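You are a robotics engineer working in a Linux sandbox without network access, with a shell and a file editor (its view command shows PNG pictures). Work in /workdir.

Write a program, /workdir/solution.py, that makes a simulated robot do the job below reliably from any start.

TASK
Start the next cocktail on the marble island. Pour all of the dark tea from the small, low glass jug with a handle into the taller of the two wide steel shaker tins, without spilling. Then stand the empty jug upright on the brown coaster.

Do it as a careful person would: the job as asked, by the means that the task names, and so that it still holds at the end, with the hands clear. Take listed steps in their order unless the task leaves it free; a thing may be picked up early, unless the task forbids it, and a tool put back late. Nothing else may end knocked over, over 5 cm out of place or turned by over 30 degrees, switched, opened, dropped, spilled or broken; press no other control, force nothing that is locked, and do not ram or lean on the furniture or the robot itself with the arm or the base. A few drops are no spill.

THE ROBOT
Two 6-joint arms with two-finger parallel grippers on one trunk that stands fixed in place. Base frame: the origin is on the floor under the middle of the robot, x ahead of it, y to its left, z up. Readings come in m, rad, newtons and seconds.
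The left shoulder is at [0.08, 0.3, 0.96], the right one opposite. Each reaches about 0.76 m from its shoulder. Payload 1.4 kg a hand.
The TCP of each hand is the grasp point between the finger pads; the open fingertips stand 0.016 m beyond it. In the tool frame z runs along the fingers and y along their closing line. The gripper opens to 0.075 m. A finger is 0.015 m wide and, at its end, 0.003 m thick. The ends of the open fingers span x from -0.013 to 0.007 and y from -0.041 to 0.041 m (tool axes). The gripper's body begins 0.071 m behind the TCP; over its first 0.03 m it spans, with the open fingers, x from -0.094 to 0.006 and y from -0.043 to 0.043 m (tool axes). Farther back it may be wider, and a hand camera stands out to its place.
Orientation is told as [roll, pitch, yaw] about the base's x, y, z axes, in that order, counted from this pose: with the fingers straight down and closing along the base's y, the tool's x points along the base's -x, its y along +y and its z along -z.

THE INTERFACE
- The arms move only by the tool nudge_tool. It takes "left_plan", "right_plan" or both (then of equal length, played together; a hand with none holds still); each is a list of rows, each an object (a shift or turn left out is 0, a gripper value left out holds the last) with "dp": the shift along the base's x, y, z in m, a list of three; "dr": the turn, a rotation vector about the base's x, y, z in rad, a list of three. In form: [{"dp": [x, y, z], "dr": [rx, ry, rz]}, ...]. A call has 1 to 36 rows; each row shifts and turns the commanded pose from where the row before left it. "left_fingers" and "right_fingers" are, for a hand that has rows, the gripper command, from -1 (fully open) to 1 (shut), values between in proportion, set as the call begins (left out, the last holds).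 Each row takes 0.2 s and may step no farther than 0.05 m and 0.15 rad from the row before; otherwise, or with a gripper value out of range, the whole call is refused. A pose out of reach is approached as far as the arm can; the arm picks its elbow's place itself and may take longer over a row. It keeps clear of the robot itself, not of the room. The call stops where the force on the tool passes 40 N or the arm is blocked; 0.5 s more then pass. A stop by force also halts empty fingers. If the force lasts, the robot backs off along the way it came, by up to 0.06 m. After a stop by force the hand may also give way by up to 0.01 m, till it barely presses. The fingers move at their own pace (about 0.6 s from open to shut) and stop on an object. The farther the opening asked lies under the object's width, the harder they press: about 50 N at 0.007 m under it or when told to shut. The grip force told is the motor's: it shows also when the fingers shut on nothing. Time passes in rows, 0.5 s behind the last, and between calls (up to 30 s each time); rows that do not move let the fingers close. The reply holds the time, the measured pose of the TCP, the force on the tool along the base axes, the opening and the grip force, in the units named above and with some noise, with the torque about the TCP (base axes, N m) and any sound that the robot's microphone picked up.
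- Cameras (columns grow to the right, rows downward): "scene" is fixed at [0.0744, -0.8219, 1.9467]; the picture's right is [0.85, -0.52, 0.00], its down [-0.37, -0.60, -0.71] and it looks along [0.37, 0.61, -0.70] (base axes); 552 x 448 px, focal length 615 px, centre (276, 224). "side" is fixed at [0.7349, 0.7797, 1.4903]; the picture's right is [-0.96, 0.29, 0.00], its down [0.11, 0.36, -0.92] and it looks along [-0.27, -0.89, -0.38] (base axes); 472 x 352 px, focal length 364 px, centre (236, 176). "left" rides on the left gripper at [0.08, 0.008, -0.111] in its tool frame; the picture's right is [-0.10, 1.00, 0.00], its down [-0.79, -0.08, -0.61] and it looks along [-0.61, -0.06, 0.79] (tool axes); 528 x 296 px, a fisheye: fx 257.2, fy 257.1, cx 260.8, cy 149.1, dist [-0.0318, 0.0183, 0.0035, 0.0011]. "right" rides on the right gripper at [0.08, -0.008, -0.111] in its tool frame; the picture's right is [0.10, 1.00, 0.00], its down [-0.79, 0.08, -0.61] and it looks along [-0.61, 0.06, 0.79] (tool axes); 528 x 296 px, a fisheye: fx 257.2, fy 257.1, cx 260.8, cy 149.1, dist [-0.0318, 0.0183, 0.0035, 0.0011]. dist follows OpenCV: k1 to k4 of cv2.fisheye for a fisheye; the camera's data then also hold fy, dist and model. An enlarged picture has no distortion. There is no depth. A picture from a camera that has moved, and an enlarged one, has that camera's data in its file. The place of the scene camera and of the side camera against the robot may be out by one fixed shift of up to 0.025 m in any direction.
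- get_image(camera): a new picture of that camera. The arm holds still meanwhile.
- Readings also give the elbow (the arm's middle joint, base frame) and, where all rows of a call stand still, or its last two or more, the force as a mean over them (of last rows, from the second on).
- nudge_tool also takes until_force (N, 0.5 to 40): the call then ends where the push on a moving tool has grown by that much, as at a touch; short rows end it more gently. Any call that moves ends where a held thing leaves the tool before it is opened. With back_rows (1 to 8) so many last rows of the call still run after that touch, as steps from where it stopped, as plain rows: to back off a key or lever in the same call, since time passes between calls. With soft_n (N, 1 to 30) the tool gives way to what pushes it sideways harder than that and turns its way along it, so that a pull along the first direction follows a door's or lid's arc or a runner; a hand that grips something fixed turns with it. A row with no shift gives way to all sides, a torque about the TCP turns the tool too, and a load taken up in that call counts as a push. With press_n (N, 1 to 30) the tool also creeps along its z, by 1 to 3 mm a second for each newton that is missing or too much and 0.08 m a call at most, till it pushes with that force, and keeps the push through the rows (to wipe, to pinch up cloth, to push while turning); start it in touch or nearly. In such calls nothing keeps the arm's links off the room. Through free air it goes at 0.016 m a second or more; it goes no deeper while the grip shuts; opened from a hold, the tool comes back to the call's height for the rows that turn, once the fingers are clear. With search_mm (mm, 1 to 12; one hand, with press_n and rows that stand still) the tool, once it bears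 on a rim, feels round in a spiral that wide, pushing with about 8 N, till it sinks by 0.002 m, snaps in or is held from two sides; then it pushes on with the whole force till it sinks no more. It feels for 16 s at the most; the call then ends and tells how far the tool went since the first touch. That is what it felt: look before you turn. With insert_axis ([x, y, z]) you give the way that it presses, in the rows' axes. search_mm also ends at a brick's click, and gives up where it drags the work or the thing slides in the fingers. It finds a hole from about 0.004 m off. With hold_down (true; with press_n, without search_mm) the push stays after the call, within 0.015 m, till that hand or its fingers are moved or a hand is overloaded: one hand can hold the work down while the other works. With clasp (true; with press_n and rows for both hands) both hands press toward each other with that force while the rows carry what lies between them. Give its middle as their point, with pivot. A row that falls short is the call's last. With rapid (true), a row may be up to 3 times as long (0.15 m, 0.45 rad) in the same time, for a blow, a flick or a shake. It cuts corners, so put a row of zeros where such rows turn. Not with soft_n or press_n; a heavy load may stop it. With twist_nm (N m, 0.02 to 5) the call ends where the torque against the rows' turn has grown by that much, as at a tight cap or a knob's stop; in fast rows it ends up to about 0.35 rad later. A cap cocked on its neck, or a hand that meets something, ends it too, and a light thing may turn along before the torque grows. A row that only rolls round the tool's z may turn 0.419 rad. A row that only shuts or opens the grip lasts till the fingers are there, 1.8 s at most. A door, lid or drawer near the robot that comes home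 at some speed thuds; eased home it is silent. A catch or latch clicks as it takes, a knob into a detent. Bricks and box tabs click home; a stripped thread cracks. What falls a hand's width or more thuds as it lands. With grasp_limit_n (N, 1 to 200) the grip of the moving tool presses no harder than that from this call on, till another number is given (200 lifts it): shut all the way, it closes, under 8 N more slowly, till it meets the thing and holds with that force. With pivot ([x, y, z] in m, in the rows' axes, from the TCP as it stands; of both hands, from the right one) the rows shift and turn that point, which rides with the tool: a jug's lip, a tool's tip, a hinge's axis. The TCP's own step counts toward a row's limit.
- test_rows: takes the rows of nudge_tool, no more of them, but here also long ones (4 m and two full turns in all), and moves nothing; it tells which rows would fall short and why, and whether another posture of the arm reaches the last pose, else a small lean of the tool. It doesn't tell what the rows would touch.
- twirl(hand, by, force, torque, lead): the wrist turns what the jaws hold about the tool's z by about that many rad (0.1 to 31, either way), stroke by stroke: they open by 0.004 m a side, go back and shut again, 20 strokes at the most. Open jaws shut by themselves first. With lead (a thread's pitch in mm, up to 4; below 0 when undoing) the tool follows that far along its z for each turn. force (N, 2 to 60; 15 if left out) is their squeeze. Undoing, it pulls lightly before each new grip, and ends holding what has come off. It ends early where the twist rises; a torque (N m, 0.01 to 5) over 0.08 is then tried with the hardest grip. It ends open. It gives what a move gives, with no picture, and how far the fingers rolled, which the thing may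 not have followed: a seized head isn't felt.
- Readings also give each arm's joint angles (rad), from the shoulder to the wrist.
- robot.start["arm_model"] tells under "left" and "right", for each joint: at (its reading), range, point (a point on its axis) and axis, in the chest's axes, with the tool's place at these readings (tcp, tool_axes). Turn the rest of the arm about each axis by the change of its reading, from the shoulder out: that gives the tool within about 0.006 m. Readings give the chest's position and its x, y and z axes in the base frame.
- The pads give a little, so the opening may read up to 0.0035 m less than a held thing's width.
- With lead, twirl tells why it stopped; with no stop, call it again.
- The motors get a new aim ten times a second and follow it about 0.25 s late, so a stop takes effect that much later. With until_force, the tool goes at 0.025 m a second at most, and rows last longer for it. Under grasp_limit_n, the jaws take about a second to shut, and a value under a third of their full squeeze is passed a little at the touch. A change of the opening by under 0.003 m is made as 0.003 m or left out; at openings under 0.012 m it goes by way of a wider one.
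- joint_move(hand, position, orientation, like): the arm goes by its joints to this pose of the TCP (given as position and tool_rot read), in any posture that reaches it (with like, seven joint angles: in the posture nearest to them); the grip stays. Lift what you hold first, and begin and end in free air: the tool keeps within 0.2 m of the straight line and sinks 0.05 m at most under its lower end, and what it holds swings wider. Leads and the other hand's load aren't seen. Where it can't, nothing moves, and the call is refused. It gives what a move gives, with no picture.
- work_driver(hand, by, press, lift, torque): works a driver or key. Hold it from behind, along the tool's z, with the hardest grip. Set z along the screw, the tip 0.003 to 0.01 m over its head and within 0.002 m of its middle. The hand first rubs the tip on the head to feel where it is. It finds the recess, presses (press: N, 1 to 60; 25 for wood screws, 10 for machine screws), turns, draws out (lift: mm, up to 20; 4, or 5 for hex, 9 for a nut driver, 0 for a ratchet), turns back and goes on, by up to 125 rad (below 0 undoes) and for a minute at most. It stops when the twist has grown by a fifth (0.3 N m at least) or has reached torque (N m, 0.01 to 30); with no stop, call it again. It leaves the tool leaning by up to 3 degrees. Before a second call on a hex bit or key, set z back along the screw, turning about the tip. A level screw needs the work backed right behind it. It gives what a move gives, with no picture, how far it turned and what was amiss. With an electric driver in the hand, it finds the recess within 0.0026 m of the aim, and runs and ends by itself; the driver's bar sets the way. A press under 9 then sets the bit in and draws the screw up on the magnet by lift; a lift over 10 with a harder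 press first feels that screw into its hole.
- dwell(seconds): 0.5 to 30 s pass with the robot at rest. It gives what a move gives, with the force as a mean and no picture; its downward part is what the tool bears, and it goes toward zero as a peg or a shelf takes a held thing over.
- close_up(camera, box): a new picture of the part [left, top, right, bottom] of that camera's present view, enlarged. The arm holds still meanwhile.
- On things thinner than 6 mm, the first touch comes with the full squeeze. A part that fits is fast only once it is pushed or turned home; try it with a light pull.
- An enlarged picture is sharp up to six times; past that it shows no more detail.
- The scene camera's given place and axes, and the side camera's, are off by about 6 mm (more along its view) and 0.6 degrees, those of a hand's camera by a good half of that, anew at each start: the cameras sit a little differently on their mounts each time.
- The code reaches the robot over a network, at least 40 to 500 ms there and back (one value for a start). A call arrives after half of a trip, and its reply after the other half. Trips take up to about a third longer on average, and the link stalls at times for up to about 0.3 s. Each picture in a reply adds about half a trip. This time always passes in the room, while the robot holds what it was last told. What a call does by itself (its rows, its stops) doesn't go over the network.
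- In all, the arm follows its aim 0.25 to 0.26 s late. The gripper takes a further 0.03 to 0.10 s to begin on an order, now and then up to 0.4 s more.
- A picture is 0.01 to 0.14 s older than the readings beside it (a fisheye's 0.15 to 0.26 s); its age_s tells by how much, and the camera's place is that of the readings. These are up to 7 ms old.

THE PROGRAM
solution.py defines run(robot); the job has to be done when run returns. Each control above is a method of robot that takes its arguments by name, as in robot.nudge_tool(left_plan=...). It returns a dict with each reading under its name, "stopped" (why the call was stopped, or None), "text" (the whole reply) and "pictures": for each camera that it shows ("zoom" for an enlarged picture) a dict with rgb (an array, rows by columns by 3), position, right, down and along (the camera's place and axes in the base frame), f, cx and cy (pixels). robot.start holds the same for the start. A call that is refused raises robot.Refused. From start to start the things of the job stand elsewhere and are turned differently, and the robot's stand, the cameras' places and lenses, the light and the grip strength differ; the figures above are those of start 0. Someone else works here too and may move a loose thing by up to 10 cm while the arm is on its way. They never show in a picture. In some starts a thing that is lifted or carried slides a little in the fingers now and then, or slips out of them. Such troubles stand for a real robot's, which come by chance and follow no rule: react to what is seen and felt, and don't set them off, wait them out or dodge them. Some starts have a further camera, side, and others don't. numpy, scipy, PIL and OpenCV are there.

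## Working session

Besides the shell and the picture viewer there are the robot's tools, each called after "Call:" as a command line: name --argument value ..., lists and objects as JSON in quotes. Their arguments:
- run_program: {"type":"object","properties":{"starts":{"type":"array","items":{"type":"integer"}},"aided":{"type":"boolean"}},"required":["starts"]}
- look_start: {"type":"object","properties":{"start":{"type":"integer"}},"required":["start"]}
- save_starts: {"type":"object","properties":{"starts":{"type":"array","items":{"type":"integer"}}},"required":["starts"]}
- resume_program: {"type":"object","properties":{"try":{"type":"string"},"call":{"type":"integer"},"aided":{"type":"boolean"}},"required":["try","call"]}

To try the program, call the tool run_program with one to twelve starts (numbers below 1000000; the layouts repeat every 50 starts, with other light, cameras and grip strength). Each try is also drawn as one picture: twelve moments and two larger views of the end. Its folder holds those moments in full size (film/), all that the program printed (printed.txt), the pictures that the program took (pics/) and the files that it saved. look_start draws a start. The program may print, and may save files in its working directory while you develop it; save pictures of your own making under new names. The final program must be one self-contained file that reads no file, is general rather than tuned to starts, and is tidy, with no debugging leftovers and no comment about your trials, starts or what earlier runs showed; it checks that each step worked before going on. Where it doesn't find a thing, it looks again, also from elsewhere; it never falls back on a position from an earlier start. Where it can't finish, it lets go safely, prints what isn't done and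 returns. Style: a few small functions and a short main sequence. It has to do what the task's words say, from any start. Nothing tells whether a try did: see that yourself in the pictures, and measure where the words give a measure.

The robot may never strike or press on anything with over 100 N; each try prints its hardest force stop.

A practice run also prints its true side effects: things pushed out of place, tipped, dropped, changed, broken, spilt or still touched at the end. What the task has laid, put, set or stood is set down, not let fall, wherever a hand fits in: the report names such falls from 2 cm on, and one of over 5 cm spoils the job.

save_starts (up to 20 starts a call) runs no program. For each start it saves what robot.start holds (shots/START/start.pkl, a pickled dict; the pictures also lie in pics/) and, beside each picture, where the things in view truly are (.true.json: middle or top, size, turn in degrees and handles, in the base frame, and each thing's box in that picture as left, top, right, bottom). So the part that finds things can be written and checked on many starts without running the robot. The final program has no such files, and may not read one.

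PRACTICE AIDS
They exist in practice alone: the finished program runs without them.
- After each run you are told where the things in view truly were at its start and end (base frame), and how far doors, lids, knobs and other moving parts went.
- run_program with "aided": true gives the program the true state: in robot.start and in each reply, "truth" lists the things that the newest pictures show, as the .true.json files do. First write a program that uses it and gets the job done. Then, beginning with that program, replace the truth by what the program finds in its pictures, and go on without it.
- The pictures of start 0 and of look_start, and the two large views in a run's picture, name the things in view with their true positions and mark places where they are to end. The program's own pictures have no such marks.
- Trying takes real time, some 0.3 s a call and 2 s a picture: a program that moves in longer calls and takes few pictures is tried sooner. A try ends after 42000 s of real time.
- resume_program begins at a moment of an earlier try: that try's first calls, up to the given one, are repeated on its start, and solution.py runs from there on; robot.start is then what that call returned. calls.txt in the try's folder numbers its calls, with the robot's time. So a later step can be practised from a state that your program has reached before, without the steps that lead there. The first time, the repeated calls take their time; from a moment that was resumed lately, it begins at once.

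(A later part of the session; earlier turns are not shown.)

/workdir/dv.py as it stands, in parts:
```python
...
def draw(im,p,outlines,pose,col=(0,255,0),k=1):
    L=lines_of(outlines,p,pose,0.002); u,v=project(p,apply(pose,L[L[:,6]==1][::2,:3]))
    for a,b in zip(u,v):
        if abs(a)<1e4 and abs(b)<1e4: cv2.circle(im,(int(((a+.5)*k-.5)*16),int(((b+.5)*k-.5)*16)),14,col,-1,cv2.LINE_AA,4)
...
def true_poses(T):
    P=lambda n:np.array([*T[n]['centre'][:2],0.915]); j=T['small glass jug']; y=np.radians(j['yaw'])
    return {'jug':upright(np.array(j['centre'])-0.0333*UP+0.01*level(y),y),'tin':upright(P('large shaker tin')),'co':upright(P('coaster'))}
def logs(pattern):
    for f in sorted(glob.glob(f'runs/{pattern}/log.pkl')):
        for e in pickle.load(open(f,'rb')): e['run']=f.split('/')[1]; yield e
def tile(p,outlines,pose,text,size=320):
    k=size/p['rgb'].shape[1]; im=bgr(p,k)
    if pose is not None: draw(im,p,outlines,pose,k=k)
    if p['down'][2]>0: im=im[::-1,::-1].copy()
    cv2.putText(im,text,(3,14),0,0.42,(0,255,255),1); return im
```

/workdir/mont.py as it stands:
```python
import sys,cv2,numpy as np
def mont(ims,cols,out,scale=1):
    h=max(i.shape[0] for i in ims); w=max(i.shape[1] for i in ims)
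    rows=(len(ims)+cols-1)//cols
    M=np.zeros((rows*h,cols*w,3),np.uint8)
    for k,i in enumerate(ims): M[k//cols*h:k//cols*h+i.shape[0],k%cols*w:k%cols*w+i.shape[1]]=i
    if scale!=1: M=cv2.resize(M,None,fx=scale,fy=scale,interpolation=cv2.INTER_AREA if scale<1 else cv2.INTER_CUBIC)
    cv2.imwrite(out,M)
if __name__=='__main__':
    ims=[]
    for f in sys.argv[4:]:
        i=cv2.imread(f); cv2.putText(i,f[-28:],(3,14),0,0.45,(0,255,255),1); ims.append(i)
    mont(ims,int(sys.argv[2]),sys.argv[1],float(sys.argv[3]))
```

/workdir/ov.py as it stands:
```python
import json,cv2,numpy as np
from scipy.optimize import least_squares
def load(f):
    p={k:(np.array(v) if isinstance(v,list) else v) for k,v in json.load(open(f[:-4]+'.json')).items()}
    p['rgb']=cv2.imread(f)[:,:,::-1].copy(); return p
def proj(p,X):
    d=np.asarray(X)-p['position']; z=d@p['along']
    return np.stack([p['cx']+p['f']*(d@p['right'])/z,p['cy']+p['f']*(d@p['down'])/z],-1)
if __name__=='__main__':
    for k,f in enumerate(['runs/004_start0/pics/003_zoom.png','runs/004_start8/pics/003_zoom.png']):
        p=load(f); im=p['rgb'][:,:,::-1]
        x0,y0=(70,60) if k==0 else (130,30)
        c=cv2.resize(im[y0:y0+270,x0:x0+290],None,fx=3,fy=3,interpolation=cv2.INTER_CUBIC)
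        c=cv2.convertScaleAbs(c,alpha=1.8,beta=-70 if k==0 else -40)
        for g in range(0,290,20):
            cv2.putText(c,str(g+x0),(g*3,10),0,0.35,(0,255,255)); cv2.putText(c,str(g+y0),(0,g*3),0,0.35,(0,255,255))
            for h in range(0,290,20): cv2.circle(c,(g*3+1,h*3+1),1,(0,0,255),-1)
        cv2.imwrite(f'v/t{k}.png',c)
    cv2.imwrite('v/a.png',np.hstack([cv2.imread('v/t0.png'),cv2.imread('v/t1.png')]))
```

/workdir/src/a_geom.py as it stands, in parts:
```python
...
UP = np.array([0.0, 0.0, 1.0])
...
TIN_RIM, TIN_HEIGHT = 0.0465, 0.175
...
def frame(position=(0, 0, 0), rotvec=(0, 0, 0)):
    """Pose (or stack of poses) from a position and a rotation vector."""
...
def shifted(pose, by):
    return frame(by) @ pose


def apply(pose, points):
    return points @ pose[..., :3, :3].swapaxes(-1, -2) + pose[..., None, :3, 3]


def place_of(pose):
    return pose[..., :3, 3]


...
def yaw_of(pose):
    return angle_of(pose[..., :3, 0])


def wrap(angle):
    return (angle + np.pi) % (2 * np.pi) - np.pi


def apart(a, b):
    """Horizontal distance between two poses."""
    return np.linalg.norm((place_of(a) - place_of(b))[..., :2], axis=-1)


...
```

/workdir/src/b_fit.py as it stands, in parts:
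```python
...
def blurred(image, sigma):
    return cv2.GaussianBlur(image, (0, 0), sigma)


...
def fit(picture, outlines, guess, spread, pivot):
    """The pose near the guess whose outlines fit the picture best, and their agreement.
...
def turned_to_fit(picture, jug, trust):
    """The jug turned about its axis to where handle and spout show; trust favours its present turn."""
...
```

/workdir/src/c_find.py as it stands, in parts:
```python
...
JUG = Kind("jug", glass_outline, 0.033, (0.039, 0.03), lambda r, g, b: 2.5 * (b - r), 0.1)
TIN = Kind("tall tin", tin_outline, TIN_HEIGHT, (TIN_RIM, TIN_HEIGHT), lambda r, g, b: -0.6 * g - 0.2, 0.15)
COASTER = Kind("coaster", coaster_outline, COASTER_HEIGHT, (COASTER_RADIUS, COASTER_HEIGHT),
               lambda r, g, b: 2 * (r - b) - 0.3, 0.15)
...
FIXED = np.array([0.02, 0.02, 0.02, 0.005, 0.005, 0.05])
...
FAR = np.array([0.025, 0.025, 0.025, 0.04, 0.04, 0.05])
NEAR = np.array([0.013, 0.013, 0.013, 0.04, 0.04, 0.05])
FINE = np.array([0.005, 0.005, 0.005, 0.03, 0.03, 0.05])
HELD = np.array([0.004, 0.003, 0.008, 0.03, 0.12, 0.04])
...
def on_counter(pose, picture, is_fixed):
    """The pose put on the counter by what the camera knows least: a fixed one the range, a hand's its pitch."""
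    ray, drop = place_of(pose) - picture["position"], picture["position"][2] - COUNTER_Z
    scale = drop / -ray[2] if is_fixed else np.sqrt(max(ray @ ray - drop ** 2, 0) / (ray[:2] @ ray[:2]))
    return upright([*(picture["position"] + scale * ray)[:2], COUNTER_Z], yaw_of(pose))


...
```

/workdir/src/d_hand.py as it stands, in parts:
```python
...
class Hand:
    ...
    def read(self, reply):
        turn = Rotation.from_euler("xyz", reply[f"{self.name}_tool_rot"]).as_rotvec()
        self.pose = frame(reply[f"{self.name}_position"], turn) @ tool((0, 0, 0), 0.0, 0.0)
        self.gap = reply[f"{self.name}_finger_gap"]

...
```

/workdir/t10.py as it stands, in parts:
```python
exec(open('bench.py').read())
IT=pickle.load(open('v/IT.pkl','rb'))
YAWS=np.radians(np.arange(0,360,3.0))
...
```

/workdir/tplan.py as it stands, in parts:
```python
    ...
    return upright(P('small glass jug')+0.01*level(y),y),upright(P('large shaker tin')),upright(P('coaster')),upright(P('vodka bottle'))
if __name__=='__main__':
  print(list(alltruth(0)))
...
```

Call:
run_program --starts '[10,13,17,20,23,26,30,33,36,39]' --aided true

```text
start 10: the program ran to its end; ended at 11 s after 19 calls; force stops 0; side effects: none; picture: runs/011_start10/film.png
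truly, at the start (base frame, m): small glass jug middle [0.589, 0.002, 0.948], turned -37.0 degrees; large shaker tin middle [0.63, -0.184, 1.003], turned 162.0 degrees; coaster middle [0.534, 0.188, 0.918], turned -7.0 degrees; vodka bottle middle [0.68, 0.293, 1.067], turned 82.0 degrees; tall cocktail glass middle [0.65, -0.473, 0.994], turned 90.0 degrees; ice cube middle [0.635, -0.467, 1.054], turned 71.0 degrees; ice cube middle [0.665, -0.464, 1.055], turned -56.0 degrees; tall cocktail glass middle [0.646, -0.572, 0.994], turned 90.0 degrees; long bar spoon middle [0.807, 0.123, 0.921], turned -175.0 degrees; wooden cork stopper middle [0.68, 0.293, 1.219], turned 82.0 degrees; steel jigger middle [0.814, 0.172, 0.976], turned 90.0 degrees; black napkin middle [0.778, 0.076, 0.917], its own corners [[0.871, 0.01, 0.916], [0.872, 0.016, 0.917], [0.864, 0.014, 0.918], [0.864, 0.016, 0.919]], 26% lying open
truly, at the end (base frame, m): small glass jug middle [0.589, 0.002, 0.948], turned -37.0 degrees; large shaker tin middle [0.63, -0.184, 1.003], turned 162.0 degrees; coaster middle [0.534, 0.188, 0.918], turned -7.0 degrees; ice cube middle [0.635, -0.467, 1.054], turned 71.0 degrees; vodka bottle middle [0.68, 0.293, 1.067], turned 82.0 degrees; tall cocktail glass middle [0.65, -0.473, 0.994], turned 90.0 degrees; ice cube middle [0.665, -0.464, 1.055], turned -56.0 degrees

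start 13: the program ran to its end; ended at 6 s after 19 calls; force stops 0; side effects: none; picture: runs/011_start13/film.png
truly, at the start (base frame, m): small glass jug middle [0.624, -0.009, 0.948], turned -79.0 degrees; large shaker tin middle [0.58, -0.17, 1.003], turned -15.0 degrees; coaster middle [0.541, 0.231, 0.918], turned -35.0 degrees; vodka bottle middle [0.68, 0.293, 1.067], turned 82.0 degrees; tall cocktail glass middle [0.65, -0.473, 0.994], turned 90.0 degrees; ice cube middle [0.635, -0.467, 1.054], turned 71.0 degrees; ice cube middle [0.665, -0.464, 1.055], turned -56.0 degrees; tall cocktail glass middle [0.646, -0.572, 0.994], turned 90.0 degrees; long bar spoon middle [0.807, 0.123, 0.921], turned -175.0 degrees; wooden cork stopper middle [0.68, 0.293, 1.219], turned 82.0 degrees; steel jigger middle [0.814, 0.172, 0.976], turned 90.0 degrees; black napkin middle [0.778, 0.076, 0.917], its own corners [[0.871, 0.01, 0.916], [0.872, 0.016, 0.917], [0.864, 0.014, 0.918], [0.864, 0.016, 0.919]], 26% lying open
truly, at the end (base frame, m): small glass jug middle [0.624, -0.009, 0.948], turned -79.0 degrees; large shaker tin middle [0.58, -0.17, 1.003], turned -15.0 degrees; coaster middle [0.541, 0.231, 0.918], turned -35.0 degrees; ice cube middle [0.635, -0.467, 1.054], turned 71.0 degrees; vodka bottle middle [0.68, 0.293, 1.067], turned 82.0 degrees; tall cocktail glass middle [0.65, -0.473, 0.994], turned 90.0 degrees; ice cube middle [0.665, -0.464, 1.055], turned -56.0 degrees

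start 17: the program ran to its end; ended at 12 s after 19 calls; force stops 0; side effects: none; picture: runs/011_start17/film.png
truly, at the start (base frame, m): small glass jug middle [0.595, -0.075, 0.948], turned -48.0 degrees; large shaker tin middle [0.593, -0.241, 1.003], turned 144.0 degrees; coaster middle [0.541, 0.234, 0.918], turned -102.0 degrees; vodka bottle middle [0.68, 0.243, 1.067], turned 82.0 degrees; tall cocktail glass middle [0.65, -0.523, 0.994], turned 90.0 degrees; ice cube middle [0.635, -0.517, 1.054], turned 71.0 degrees; ice cube middle [0.665, -0.514, 1.055], turned -56.0 degrees; tall cocktail glass middle [0.646, -0.622, 0.994], turned 90.0 degrees; island barware drawer middle [0.748, -0.075, 0.763], slid to 0.0 (shut 0.0, open 0.4); wooden cork stopper middle [0.68, 0.243, 1.219], turned 82.0 degrees; long bar spoon middle [0.807, 0.073, 0.921], turned -175.0 degrees; measuring jug middle [0.78, 0.51, 0.987], turned 150.0 degrees
truly, at the end (base frame, m): small glass jug middle [0.595, -0.075, 0.948], turned -48.0 degrees; large shaker tin middle [0.593, -0.241, 1.003], turned 144.0 degrees; coaster middle [0.541, 0.234, 0.918], turned -102.0 degrees; vodka bottle middle [0.68, 0.243, 1.067], turned 82.0 degrees; ice cube middle [0.635, -0.517, 1.054], turned 71.0 degrees
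truly, parts that move: island barware drawer slides from 0 (shut) to 400 (open) mm: 0 at the start, 0 to 0 on the way, 0 at the end

start 20: the program ran to its end; ended at 10 s after 19 calls; force stops 0; side effects: none; picture: runs/011_start20/film.png
truly, at the start (base frame, m): small glass jug middle [0.589, 0.122, 0.948], turned 178.0 degrees; large shaker tin middle [0.583, -0.138, 1.003], turned 165.0 degrees; coaster middle [0.513, 0.312, 0.918], turned 80.0 degrees; tall cocktail glass middle [0.65, -0.373, 0.994], turned 90.0 degrees; ice cube middle [0.635, -0.367, 1.054], turned 71.0 degrees; tall cocktail glass middle [0.646, -0.472, 0.994], turned 90.0 degrees; ice cube middle [0.665, -0.364, 1.055], turned -56.0 degrees; vodka bottle middle [0.68, 0.393, 1.067], turned 82.0 degrees; ice cube middle [0.636, -0.465, 1.055], turned 70.0 degrees; ice cube middle [0.661, -0.473, 1.057], turned -94.0 degrees; long bar spoon middle [0.807, 0.223, 0.921], turned -175.0 degrees; black napkin middle [0.778, 0.176, 0.917], its own corners [[0.871, 0.11, 0.916], [0.872, 0.116, 0.917], [0.864, 0.114, 0.918], [0.864, 0.116, 0.919]], 26% lying open; steel jigger middle [0.814, 0.272, 0.976], turned 90.0 degrees; lime wedge middle [0.808, -0.391, 0.95], turned -130.0 degrees; island barware drawer middle [0.748, 0.075, 0.763], slid to 0.0 (shut 0.0, open 0.4); wide glass lid middle [0.809, 0.166, 0.935], turned 90.0 degrees
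truly, at the end (base frame, m): small glass jug middle [0.589, 0.122, 0.948], turned 178.0 degrees; large shaker tin middle [0.583, -0.138, 1.003], turned 165.0 degrees; coaster middle [0.513, 0.312, 0.918], turned 80.0 degrees; ice cube middle [0.635, -0.367, 1.054], turned 71.0 degrees; tall cocktail glass middle [0.65, -0.373, 0.994], turned 90.0 degrees; ice cube middle [0.636, -0.465, 1.055], turned 70.0 degrees; ice cube middle [0.665, -0.364, 1.055], turned -56.0 degrees; tall cocktail glass middle [0.646, -0.472, 0.994], turned 90.0 degrees; vodka bottle middle [0.68, 0.393, 1.067], turned 82.0 degrees; ice cube middle [0.661, -0.473, 1.057], turned -94.0 degrees
truly, parts that move: island barware drawer slides from 0 (shut) to 400 (open) mm: 0 at the start, 0 to 0 on the way, 0 at the end

start 23: the program ran to its end; ended at 8 s after 19 calls; force stops 0; side effects: none; picture: runs/011_start23/film.png
truly, at the start (base frame, m): small glass jug middle [0.63, 0.028, 0.948], turned 115.0 degrees; large shaker tin middle [0.668, -0.175, 1.003], turned 34.0 degrees; coaster middle [0.607, 0.301, 0.918], turned -2.0 degrees; tall cocktail glass middle [0.7, -0.423, 0.994], turned 90.0 degrees; ice cube middle [0.685, -0.417, 1.054], turned 71.0 degrees; vodka bottle middle [0.73, 0.343, 1.067], turned 82.0 degrees; ice cube middle [0.715, -0.414, 1.055], turned -56.0 degrees; tall cocktail glass middle [0.696, -0.522, 0.994], turned 90.0 degrees; long bar spoon middle [0.857, 0.173, 0.921], turned -175.0 degrees
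truly, at the end (base frame, m): small glass jug middle [0.63, 0.028, 0.948], turned 115.0 degrees; large shaker tin middle [0.668, -0.175, 1.003], turned 34.0 degrees; coaster middle [0.607, 0.301, 0.918], turned -2.0 degrees

start 26: the program ran to its end; ended at 8 s after 19 calls; force stops 0; side effects: none; picture: runs/011_start26/film.png
truly, at the start (base frame, m): small glass jug middle [0.614, 0.028, 0.948], turned -1.0 degrees; large shaker tin middle [0.585, -0.128, 1.003], turned 133.0 degrees; coaster middle [0.533, 0.152, 0.918], turned 92.0 degrees; vodka bottle middle [0.68, 0.293, 1.067], turned 82.0 degrees; tall cocktail glass middle [0.65, -0.473, 0.994], turned 90.0 degrees; ice cube middle [0.635, -0.467, 1.054], turned 71.0 degrees; ice cube middle [0.665, -0.464, 1.055], turned -56.0 degrees; tall cocktail glass middle [0.646, -0.572, 0.994], turned 90.0 degrees; ice cube middle [0.636, -0.565, 1.055], turned 70.0 degrees; ice cube middle [0.661, -0.573, 1.057], turned -94.0 degrees; long bar spoon middle [0.807, 0.123, 0.921], turned -175.0 degrees; wooden cork stopper middle [0.68, 0.293, 1.219], turned 82.0 degrees; steel jigger middle [0.814, 0.172, 0.976], turned 90.0 degrees; black napkin middle [0.778, 0.076, 0.917], its own corners [[0.871, 0.01, 0.916], [0.872, 0.016, 0.917], [0.864, 0.014, 0.918], [0.864, 0.016, 0.919]], 26% lying open
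truly, at the end (base frame, m): small glass jug middle [0.614, 0.028, 0.948], turned -1.0 degrees; large shaker tin middle [0.585, -0.128, 1.003], turned 133.0 degrees; coaster middle [0.533, 0.152, 0.918], turned 92.0 degrees; ice cube middle [0.635, -0.467, 1.054], turned 71.0 degrees; vodka bottle middle [0.68, 0.293, 1.067], turned 82.0 degrees; tall cocktail glass middle [0.65, -0.473, 0.994], turned 90.0 degrees; ice cube middle [0.665, -0.464, 1.055], turned -56.0 degrees

start 30: the program ran to its end; ended at 15 s after 19 calls; force stops 0; side effects: none; picture: runs/011_start30/film.png
truly, at the start (base frame, m): small glass jug middle [0.603, 0.017, 0.948], turned 176.0 degrees; large shaker tin middle [0.64, -0.104, 1.003], turned -174.0 degrees; coaster middle [0.528, 0.246, 0.918], turned 117.0 degrees; vodka bottle middle [0.68, 0.293, 1.067], turned 82.0 degrees; tall cocktail glass middle [0.65, -0.473, 0.994], turned 90.0 degrees; ice cube middle [0.635, -0.467, 1.054], turned 71.0 degrees; ice cube middle [0.665, -0.464, 1.055], turned -56.0 degrees; tall cocktail glass middle [0.646, -0.572, 0.994], turned 90.0 degrees; long bar spoon middle [0.807, 0.123, 0.921], turned -175.0 degrees; wooden cork stopper middle [0.68, 0.293, 1.219], turned 82.0 degrees; steel jigger middle [0.814, 0.172, 0.976], turned 90.0 degrees; black napkin middle [0.778, 0.076, 0.917], its own corners [[0.871, 0.01, 0.916], [0.872, 0.016, 0.917], [0.864, 0.014, 0.918], [0.864, 0.016, 0.919]], 26% lying open
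truly, at the end (base frame, m): small glass jug middle [0.603, 0.017, 0.948], turned 176.0 degrees; large shaker tin middle [0.64, -0.104, 1.003], turned -174.0 degrees; coaster middle [0.528, 0.246, 0.918], turned 117.0 degrees; ice cube middle [0.635, -0.467, 1.054], turned 71.0 degrees; vodka bottle middle [0.68, 0.293, 1.067], turned 82.0 degrees; tall cocktail glass middle [0.65, -0.473, 0.994], turned 90.0 degrees; ice cube middle [0.665, -0.464, 1.055], turned -56.0 degrees

start 33: the program ran to its end; ended at 11 s after 19 calls; force stops 0; side effects: none; picture: runs/011_start33/film.png
truly, at the start (base frame, m): small glass jug middle [0.611, 0.026, 0.948], turned -46.0 degrees; large shaker tin middle [0.694, -0.144, 1.003], turned -17.0 degrees; coaster middle [0.583, 0.262, 0.918], turned -168.0 degrees; vodka bottle middle [0.73, 0.293, 1.067], turned 82.0 degrees; tall cocktail glass middle [0.7, -0.473, 0.994], turned 90.0 degrees; ice cube middle [0.685, -0.467, 1.054], turned 71.0 degrees; ice cube middle [0.715, -0.464, 1.055], turned -56.0 degrees; tall cocktail glass middle [0.696, -0.572, 0.994], turned 90.0 degrees
truly, at the end (base frame, m): small glass jug middle [0.611, 0.026, 0.948], turned -46.0 degrees; large shaker tin middle [0.694, -0.144, 1.003], turned -17.0 degrees; coaster middle [0.583, 0.262, 0.918], turned -168.0 degrees

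start 36: the program ran to its end; ended at 6 s after 19 calls; force stops 0; side effects: none; picture: runs/011_start36/film.png
truly, at the start (base frame, m): small glass jug middle [0.578, 0.071, 0.948], turned 178.0 degrees; large shaker tin middle [0.626, -0.173, 1.003], turned -33.0 degrees; coaster middle [0.525, 0.247, 0.918], turned -147.0 degrees; vodka bottle middle [0.68, 0.293, 1.067], turned 82.0 degrees; tall cocktail glass middle [0.65, -0.473, 0.994], turned 90.0 degrees; ice cube middle [0.635, -0.467, 1.054], turned 71.0 degrees; ice cube middle [0.665, -0.464, 1.055], turned -56.0 degrees; tall cocktail glass middle [0.646, -0.572, 0.994], turned 90.0 degrees; ice cube middle [0.636, -0.565, 1.055], turned 70.0 degrees; ice cube middle [0.661, -0.573, 1.057], turned -94.0 degrees; long bar spoon middle [0.807, 0.123, 0.921], turned -175.0 degrees; wooden cork stopper middle [0.68, 0.293, 1.219], turned 82.0 degrees; steel jigger middle [0.814, 0.172, 0.976], turned 90.0 degrees; black napkin middle [0.778, 0.076, 0.917], its own corners [[0.871, 0.01, 0.916], [0.872, 0.016, 0.917], [0.864, 0.014, 0.918], [0.864, 0.016, 0.919]], 26% lying open
truly, at the end (base frame, m): small glass jug middle [0.578, 0.071, 0.948], turned 178.0 degrees; large shaker tin middle [0.626, -0.173, 1.003], turned -33.0 degrees; coaster middle [0.525, 0.247, 0.918], turned -147.0 degrees; ice cube middle [0.635, -0.467, 1.054], turned 71.0 degrees; vodka bottle middle [0.68, 0.293, 1.067], turned 82.0 degrees; tall cocktail glass middle [0.65, -0.473, 0.994], turned 90.0 degrees; ice cube middle [0.665, -0.464, 1.055], turned -56.0 degrees

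start 39: the program ran to its end; ended at 14 s after 19 calls; force stops 0; side effects: none; picture: runs/011_start39/film.png
truly, at the start (base frame, m): small glass jug middle [0.638, 0.054, 0.948], turned 90.0 degrees; large shaker tin middle [0.634, -0.1, 1.003], turned 142.0 degrees; coaster middle [0.564, 0.189, 0.918], turned 83.0 degrees; tall cocktail glass middle [0.65, -0.423, 0.994], turned 90.0 degrees; vodka bottle middle [0.68, 0.343, 1.067], turned 82.0 degrees; ice cube middle [0.635, -0.417, 1.054], turned 71.0 degrees; ice cube middle [0.665, -0.414, 1.055], turned -56.0 degrees; tall cocktail glass middle [0.646, -0.522, 0.994], turned 90.0 degrees; ice cube middle [0.636, -0.515, 1.055], turned 70.0 degrees; ice cube middle [0.661, -0.523, 1.057], turned -94.0 degrees; long bar spoon middle [0.807, 0.173, 0.921], turned -175.0 degrees; black napkin middle [0.778, 0.126, 0.917], its own corners [[0.871, 0.06, 0.916], [0.872, 0.066, 0.917], [0.864, 0.064, 0.918], [0.864, 0.066, 0.919]], 26% lying open; steel jigger middle [0.814, 0.222, 0.976], turned 90.0 degrees; wooden cork stopper middle [0.68, 0.343, 1.219], turned 82.0 degrees; lime wedge middle [0.808, -0.441, 0.95], turned -130.0 degrees
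truly, at the end (base frame, m): small glass jug middle [0.638, 0.054, 0.948], turned 90.0 degrees; large shaker tin middle [0.634, -0.1, 1.003], turned 142.0 degrees; coaster middle [0.564, 0.189, 0.918], turned 83.0 degrees; ice cube middle [0.635, -0.417, 1.054], turned 71.0 degrees; tall cocktail glass middle [0.65, -0.423, 0.994], turned 90.0 degrees; ice cube middle [0.665, -0.414, 1.055], turned -56.0 degrees; vodka bottle middle [0.68, 0.343, 1.067], turned 82.0 degrees; ice cube middle [0.636, -0.515, 1.055], turned 70.0 degrees
```

```bash
cd /workdir && cat > t13.py <<'EOF'
exec(open('dv.py').read())
from multiprocessing import Pool
cv2.setNumThreads(1)
KK={k.name:(k,n) for k,n in ((JUG,'jug'),(TIN,'tin'),(COASTER,'co'))}
E=[e for e in logs('011_*') if e['z'] is not None]
def one(i):
    e=E[i]; K,n=KK[e['kind']]; z=e['z']; T=true_poses(e['truth'])[n]
    pose,q=fit(z,[K.outline],e['guess'],FIXED,K.middle*UP); q0=q
    if K is JUG: pose,q=fit(z,[glass_outline,handle_outline],turned_to_fit(z,pose,0),np.minimum(FIXED,FINE),K.middle*UP)
    C=on_counter(pose,z,True)
    return e['camera'],n,e['run'][9:],apart(e['guess'],T)<0.06,q0,q,(pose[2,3]-0.915)*1000,apart(C,T)*1000,np.degrees(wrap(yaw_of(C)-yaw_of(T)))
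with Pool(2) as p: R=p.map(one,range(len(E)))
for cam in('scene','side'):
  for n in('jug','tin','co'):
    print(cam,n,'TRUE ',' '.join(f"{r[2]}:{r[4]:.2f}"+(f"/{r[5]:.2f}/{r[8]:.0f}°" if n=='jug' else '')+f"/z{r[6]:.0f}/d{r[7]:.0f}" for r in R if r[:2]==(cam,n) and r[3]))
    print('      false',' '.join(f"{r[2]}:{r[4]:.2f}"+(f"/{r[5]:.2f}" if n=='jug' else '')+f"/z{r[6]:.0f}" for r in sorted([r for r in R if r[:2]==(cam,n) and not r[3]],key=lambda r:-r[4])[:8]))
EOF
export OMP_NUM_THREADS=1 OPENBLAS_NUM_THREADS=1; time python t13.py
```

```text
scene jug TRUE  10:0.18/0.14/118°/z-36/d27 13:0.12/0.12/-1°/z4/d35 17:0.21/0.22/-1°/z2/d15 20:0.21/0.19/22°/z-39/d11 23:0.19/0.21/1°/z11/d11 26:0.28/0.25/-1°/z14/d9 30:0.20/0.15/-30°/z-23/d35 33:0.23/0.22/-0°/z10/d20 36:0.20/0.19/-0°/z4/d9 39:0.20/0.21/0°/z-14/d12
      false 26:0.22/0.16/z11 13:0.18/0.13/z7 10:0.17/0.14/z-31 36:0.17/0.13/z13 20:0.16/0.13/z11 36:0.16/0.12/z-67 33:0.16/0.14/z-43 20:0.14/0.13/z26
scene tin TRUE  10:0.35/z-3/d19 13:0.31/z3/d31 17:0.32/z-11/d19 20:0.32/z-2/d14 23:0.35/z-1/d5 26:0.34/z10/d10 30:0.35/z-3/d24 33:0.35/z-1/d17 36:0.32/z-13/d10 39:0.35/z-14/d11
      false 26:0.28/z-99 13:0.25/z-89 17:0.19/z10 36:0.18/z15 23:0.17/z10 10:0.16/z7 39:0.16/z4 33:0.16/z36
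scene co TRUE  10:0.22/z40/d21 13:0.25/z40/d34 17:0.24/z44/d17 20:0.26/z27/d16 23:0.27/z67/d8 26:0.24/z65/d13 30:0.26/z35/d36 33:0.24/z43/d22 36:0.25/z49/d6 39:0.26/z15/d23
      false 33:0.37/z-14 26:0.37/z-23 17:0.36/z-61 10:0.35/z-41 36:0.35/z40 23:0.34/z-28 20:0.31/z3 39:0.29/z-24
side jug TRUE  10:0.19/0.18/-0°/z8/d13 13:0.19/0.18/0°/z-2/d22 17:0.19/0.20/1°/z9/d20 17:0.19/0.19/1°/z15/d19 20:0.22/0.18/-1°/z-21/d19 20:0.21/0.21/-1°/z-3/d21 23:0.14/0.18/-1°/z1/d23 26:0.17/0.17/0°/z7/d25 33:0.17/0.16/-1°/z-0/d21 36:0.12/0.12/27°/z-35/d68 39:0.13/0.13/-12°/z-21/d13
      false 33:0.16/0.17/z13 13:0.14/0.10/z23 30:0.13/0.09/z-11 26:0.10/0.10/z7 39:0.09/0.07/z16 10:0.09/0.07/z57 30:0.09/0.08/z-19 36:0.08/0.08/z-19
side tin TRUE  10:0.31/z5/d8 13:0.33/z-5/d18 17:0.34/z4/d24 20:0.32/z-2/d17 23:0.29/z-1/d18 26:0.36/z4/d26 30:0.32/z9/d37 33:0.15/z9/d91 36:0.36/z2/d8 39:0.32/z4/d7
      false 17:0.16/z52 20:0.16/z-71 39:0.09/z27 23:0.08/z37 33:0.08/z32 13:0.07/z38 10:0.07/z-26 30:0.06/z13
side co TRUE  10:0.21/z23/d16 13:0.23/z24/d27 17:0.24/z30/d20 20:0.28/z13/d9 23:0.24/z11/d12 26:0.26/z27/d25 30:0.25/z28/d36 33:0.13/z-12/d32 36:0.27/z19/d9 39:0.24/z43/d8
      false 17:0.33/z2 36:0.29/z4 30:0.26/z-21 20:0.22/z-25 33:0.20/z-20 23:0.11/z56 13:0.10/z14 10:0.09/z9
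real	0m45.547s
user	1m17.902s
sys	0m10.204s
```

```bash
cd /workdir && cat > t14.py <<'EOF'
exec(open('dv.py').read())
KK={k.name:(k,n) for k,n in ((JUG,'jug'),(TIN,'tin'),(COASTER,'co'))}
E=[e for e in logs('011_*') if e['z'] is not None]
want=[('10','scene','jug',1),('13','scene','jug',1),('20','scene','jug',1),('30','scene','jug',1),('36','side','jug',1),('39','side','jug',1),('26','scene','jug',0),('23','scene','co',1),('26','scene','co',0)]
T=[]
for w in want:
  for e in E:
    K,n=KK[e['kind']]; z=e['z']; Tr=true_poses(e['truth'])[n]
    if (e['run'][9:],e['camera'],n,int(apart(e['guess'],Tr)<0.06))==w:
        pose,q=fit(z,[K.outline],e['guess'],FIXED,K.middle*UP); O=[K.outline]
        if K is JUG: O=[glass_outline,handle_outline]; pose,q=fit(z,O,turned_to_fit(z,pose,0),np.minimum(FIXED,FINE),K.middle*UP)
        t=tile(z,O,pose,f"{w} {q:.2f}",480); h=t.shape[0]//2; t2=t[max(0,h-170):h+170,70:410].copy(); cv2.putText(t2,f"{w} {q:.2f} {z['rgb'].shape}",(3,14),0,0.42,(0,255,255),1); T.append(t2); break
mont(T,3,'v/m.png')
EOF
python t14.py
```

```text
(no output)
```

View /workdir/v/m.png

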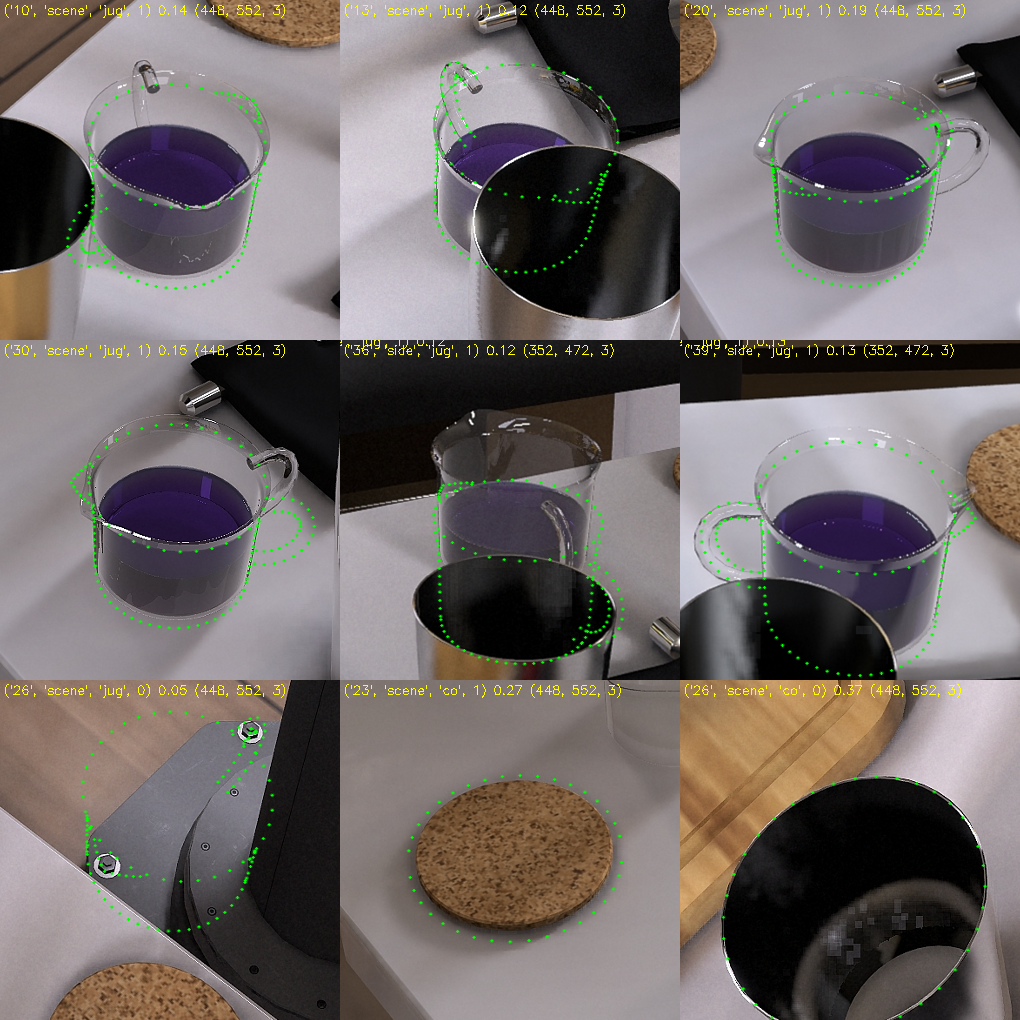

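```bash
cd /workdir && cat > t15.py <<'EOF'
# references for the 011 pictures: truth moved by the camera's error as the tin shows it
exec(open('dv.py').read())
KK={k.name:(k,n) for k,n in ((JUG,'jug'),(TIN,'tin'),(COASTER,'co'))}
E=[e for e in logs('011_*') if e['z'] is not None]
OUT=[];T=[]
for run in sorted({e['run'] for e in E}):
  for cam in('scene','side'):
    es=[e for e in E if e['run']==run and e['camera']==cam]; Tr=true_poses(es[0]['truth'])
    good=lambda e:apart(e['guess'],Tr[KK[e['kind']][1]])<0.06
    t=[e for e in es if e['kind']=='tall tin' and good(e)]; j=[e for e in es if e['kind']=='jug' and good(e)]
    F,q=fit(t[0]['z'],[tin_outline],t[0]['guess'],FIXED,TIN_HEIGHT*UP)
    if q<0.25 or not j: continue
    z=j[0]['z']; c=z['position']; a=apply(Tr['tin'],TIN_HEIGHT*UP)[0]-c; b=apply(F,TIN_HEIGHT*UP)[0]-c
    R=Rotation.from_rotvec(np.cross(a,b)/np.linalg.norm(a)/np.linalg.norm(b)).as_matrix()
    p=apply(Tr['jug'],0.033*UP)[0]; G=shifted(Tr['jug'],c+R@(p-c)*np.linalg.norm(b)/np.linalg.norm(a)-p)
    G2,q=fit(z,[glass_outline,handle_outline],G,np.array([.002,.002,.002,.005,.005,.01]),0.033*UP)
    OUT.append(dict(id=f'011.{run[9:]} {cam}',g='fixed',z=z,F=G2,q=1,sp=FIXED,pv=0.033*UP))
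    t=tile(z,[glass_outline,handle_outline],G2,'',400); h=t.shape[0]//2; t=t[h-110:h+110,90:310].copy(); cv2.putText(t,f'{run[9:]} {cam} {q:.2f}',(3,14),0,0.42,(0,255,255),1); T.append(t)
pickle.dump(OUT,open('v/IT2.pkl','wb')); mont(T,5,'v/m.png')
EOF
python t15.py
```

```text
(no output)
```

View /workdir/v/m.png

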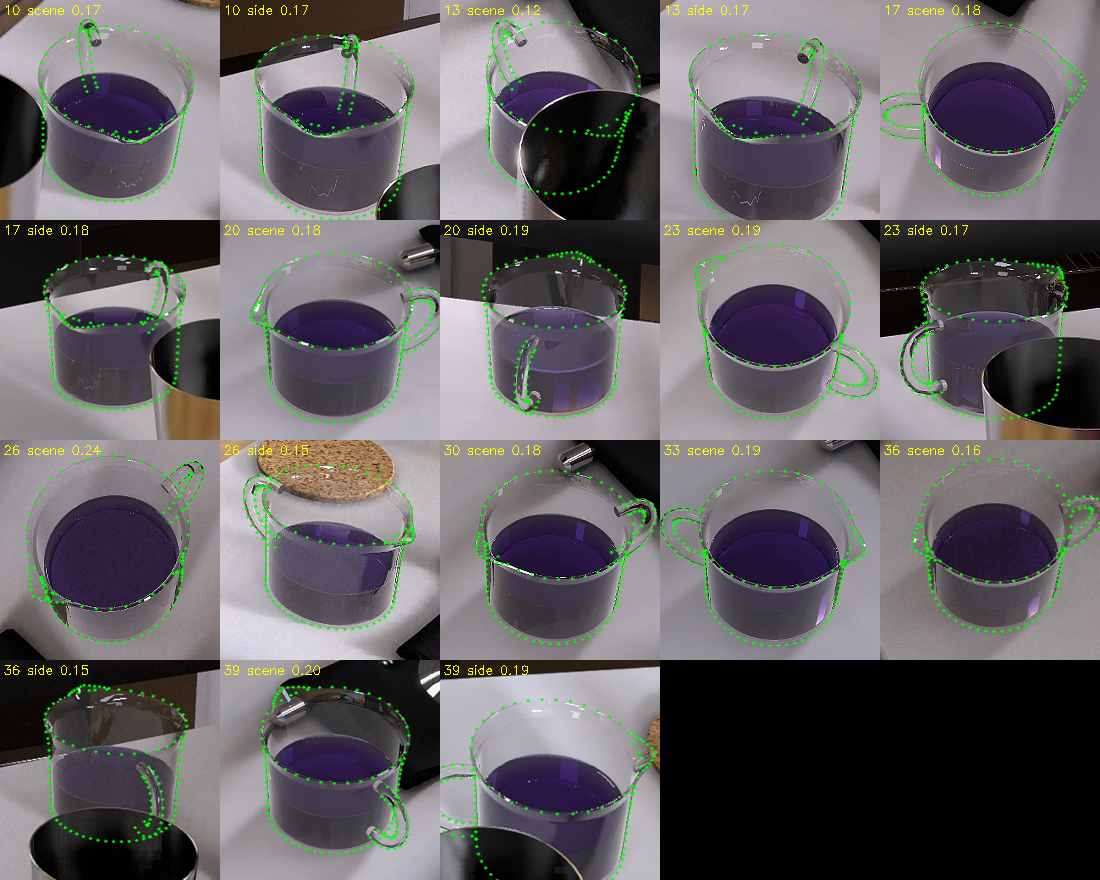

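```bash
cd /workdir && cat > t16.py <<'EOF'
exec(open('dv.py').read())
from multiprocessing import Pool
cv2.setNumThreads(1)
IT=[d for d in pickle.load(open('v/IT.pkl','rb')) if d['q']>0.2 and 'drained' not in d['id']]+pickle.load(open('v/IT2.pkl','rb'))
Q=dict(hp=0,pre=0.7,loc=1.0,noise=2.0,hess=0.0,al=0,win=0.3,wout=0.9,gap=0.002,locs=2.0,half=5,kap=1.5,sg=1.6,trust=0.03,joint=1,mode=0,floor=0.1,pw=1.0,no=8)
def edge_field(rgb):
    image=blurred(rgb.astype(np.float32),Q['pre'])
    if Q['hp']: image-=blurred(image,Q['hp'])
    dx, dy = cv2.Sobel(image, -1, 1, 0, scale=1 / 8), cv2.Sobel(image, -1, 0, 1, scale=1 / 8)
    if Q['al']:
        a,b,c=(blurred(v,Q['al']) for v in ((dx * dx).sum(-1), (dy * dy).sum(-1), (dx * dy).sum(-1)))
        xx,yy,xy=a,b,c
    else: xx, yy, xy = (dx * dx).sum(-1), (dy * dy).sum(-1), (dx * dy).sum(-1)
    if Q['hess']:
        h=Q['hess']; ixx,iyy,ixy=cv2.Sobel(image,-1,2,0,scale=h/4),cv2.Sobel(image,-1,0,2,scale=h/4),cv2.Sobel(image,-1,1,1,scale=h/4)
        xx=xx+(ixx*ixx+ixy*ixy).sum(-1); yy=yy+(iyy*iyy+ixy*ixy).sum(-1); xy=xy+(ixy*(ixx+iyy)).sum(-1)
    energy = xx + yy
    grain = np.median(energy[::3, ::3]) + Q['floor']
    weight = 1 / (energy + Q['loc']*blurred(energy, Q['locs']) + Q['noise'] * grain)
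    strength = -Q['kap'] / (1 + np.sqrt(energy / grain) / Q['half'])
    return np.dstack([(yy - xx) * weight, -2 * xy * weight, strength - strength.mean()])
def lines_of(outlines, picture, pose, gap):
    eye = (picture["position"] - place_of(pose)) @ pose[:3, :3]; gap=gap*Q['gap']/0.002
    return np.vstack([np.pad(outline(eye, grow), ((0, 0), (0, 1)), constant_values=weight) for outline in outlines for grow, weight in ((-gap, Q['win']), (0.0, 1.0), (gap, -Q['wout'])) if weight])
def err(d,F,G):
    c=np.array([[0,0,0.033]]); a,b=apply(F,c)[0]-d['z']['position'],apply(G,c)[0]-d['z']['position']; n=np.linalg.norm
    return np.array([1000*n(a/n(a)-b/n(b))*n(b),100*(n(a)/n(b)-1),np.degrees(np.arccos(min(1,F[:3,2]@G[:3,2]))),np.degrees(wrap(yaw_of(np.linalg.inv(G)@F)))])
def bad(d,F):
    e=abs(err(d,F,d['F']))
    if d['g'][:4] in('fixe','look'): return e[0]>3.5 or e[1]>3.5 or e[3]>8
    pts=np.array([[-0.059,0,0.044],[0,-0.046,0.066],[0,0,0]]); return np.linalg.norm(apply(F,pts)-apply(d['F'],pts),axis=1).max()>0.006
def group(d):
    g=d['g'].rstrip('0'); return 'close' if g in('at','cl','of') else g
SP={'fixed':FIXED,'look':FAR,'ne':NEAR,'close':FINE*1.4,'held':HELD}
def one(a):
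    i,par=a; Q.update(par); d=IT[i]; g=group(d); sp=SP[g]; r=np.random.default_rng(i).normal(size=6)*sp*0.8; pv=d['pv']; z=d['z']
    G=d['F']@frame(pv+r[:3],r[3:])@frame(-pv); B=[glass_outline,handle_outline]
    if g in('held','close'): return fit(z,B,G,sp,pv)
    F,q=fit(z,[glass_outline],G,sp,pv)
    F=turned_to_fit(z,F,0 if g=='fixed' else Q['trust'])
    return fit(z,B,F,np.minimum(sp,FINE),pv) if Q['joint'] else (F,q)
if __name__=='__main__':
  base=dict(Q)
  for ch in eval(sys.argv[1]):
    t0=time.time()
    with Pool(2) as p: R=p.map(one,[(i,dict(base,**ch)) for i in range(len(IT))],chunksize=4)
    B={}
    for d,(F,q) in zip(IT,R): B[group(d)]=B.get(group(d),0)+int(bad(d,F))
    print(ch,B,sum(B.values()),'q',np.percentile([q for F,q in R],[5,50]).round(3),round(time.time()-t0),flush=True)
EOF
export OMP_NUM_THREADS=1 OPENBLAS_NUM_THREADS=1; python t16.py "[{},dict(hp=2),dict(hp=4),dict(hp=2,hess=1.0),dict(hp=2,noise=6),dict(noise=8),dict(hp=1.2,hess=1.0,pre=0.9)]"
```

```text
{} {'fixed': 11, 'look': 2, 'ne': 1, 'close': 2, 'held': 3} 19 q [0.112 0.171] 66
{'hp': 2} {'fixed': 3, 'look': 0, 'ne': 0, 'close': 2, 'held': 4} 9 q [0.109 0.153] 65
{'hp': 4} {'fixed': 4, 'look': 1, 'ne': 0, 'close': 3, 'held': 2} 10 q [0.099 0.148] 71
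{'hp': 2, 'hess': 1.0} {'fixed': 4, 'look': 1, 'ne': 0, 'close': 3, 'held': 2} 10 q [0.127 0.18 ] 73
{'hp': 2, 'noise': 6} {'fixed': 3, 'look': 1, 'ne': 0, 'close': 2, 'held': 4} 10 q [0.107 0.149] 65
{'noise': 8} {'fixed': 9, 'look': 2, 'ne': 1, 'close': 2, 'held': 4} 18 q [0.113 0.163] 67
{'hp': 1.2, 'hess': 1.0, 'pre': 0.9} {'fixed': 5, 'look': 0, 'ne': 0, 'close': 3, 'held': 3} 11 q [0.129 0.179] 68
```

```bash
cd /workdir && export OMP_NUM_THREADS=1 OPENBLAS_NUM_THREADS=1; sed -i "s/print(ch,B,sum(B.values()),/print(ch,list(B.values()),sum(B.values()),[i for i,(d,(F,q)) in enumerate(zip(IT,R)) if bad(d,F)],/; s/Q=dict(hp=0,/Q=dict(hp=2,/" t16.py; python t16.py "[{},dict(wout=0.6),dict(wout=0.6,win=0.6),dict(win=0.6),dict(gap=0.003),dict(loc=3),dict(loc=0.3),dict(hp=1.5,pre=0.5,noise=1)]"
```

```text
{} [3, 0, 0, 2, 4] 9 [0, 38, 68, 89, 96, 98, 99, 103, 123] q [0.109 0.153] 64
{'wout': 0.6} [3, 1, 0, 2, 3] 9 [0, 3, 38, 68, 90, 96, 98, 99, 123] q [0.116 0.165] 63
{'wout': 0.6, 'win': 0.6} [4, 0, 1, 2, 3] 10 [0, 4, 38, 68, 90, 96, 98, 99, 121, 123] q [0.137 0.202] 67
{'win': 0.6} [4, 0, 0, 3, 4] 11 [0, 38, 51, 68, 90, 96, 98, 99, 103, 121, 123] q [0.136 0.193] 64
{'gap': 0.003} [4, 0, 1, 1, 4] 10 [0, 4, 24, 68, 89, 96, 98, 99, 121, 123] q [0.11 0.17] 61
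{'loc': 3} [4, 1, 0, 5, 5] 15 [0, 3, 6, 13, 26, 38, 68, 80, 89, 90, 92, 96, 98, 99, 123] q [0.057 0.087] 62
{'loc': 0.3} [3, 0, 1, 2, 3] 9 [0, 48, 68, 89, 96, 98, 99, 103, 123] q [0.16  0.221] 66
{'hp': 1.5, 'pre': 0.5, 'noise': 1} [3, 0, 0, 2, 3] 8 [0, 68, 89, 96, 98, 99, 103, 123] q [0.114 0.156] 65
```

```bash
cd /workdir && cat > t17.py <<'EOF'
import sys
src=open('t16.py').read().split("if __name__")[0]; exec(src)
par=eval(sys.argv[1]); T=[]
for i in eval(sys.argv[2]):
    d=IT[i]; F,q=one((i,par)); B=[glass_outline,handle_outline]; z=d['z']
    F2,q2=fit(z,B,d['F'],FINE*0.2,d['pv'])
    k=360/z['rgb'].shape[1]; im=bgr(z,k); draw(im,z,B,d['F'],(0,0,255),k); draw(im,z,B,F,(0,255,0),k)
    if z['down'][2]>0: im=im[::-1,::-1].copy()
    cv2.putText(im,f"{i} {d['id']} {q:.3f} ref {q2:.3f}",(3,14),0,0.42,(0,255,255),1); cv2.putText(im,str(err(d,F,d['F']).round(1)),(3,30),0,0.42,(0,255,255),1); T.append(im)
mont(T,3,'v/m.png')
EOF
python t17.py "{}" "[0, 38, 68, 89, 96, 98, 99, 103, 123]"
```

```text
(no output)
```

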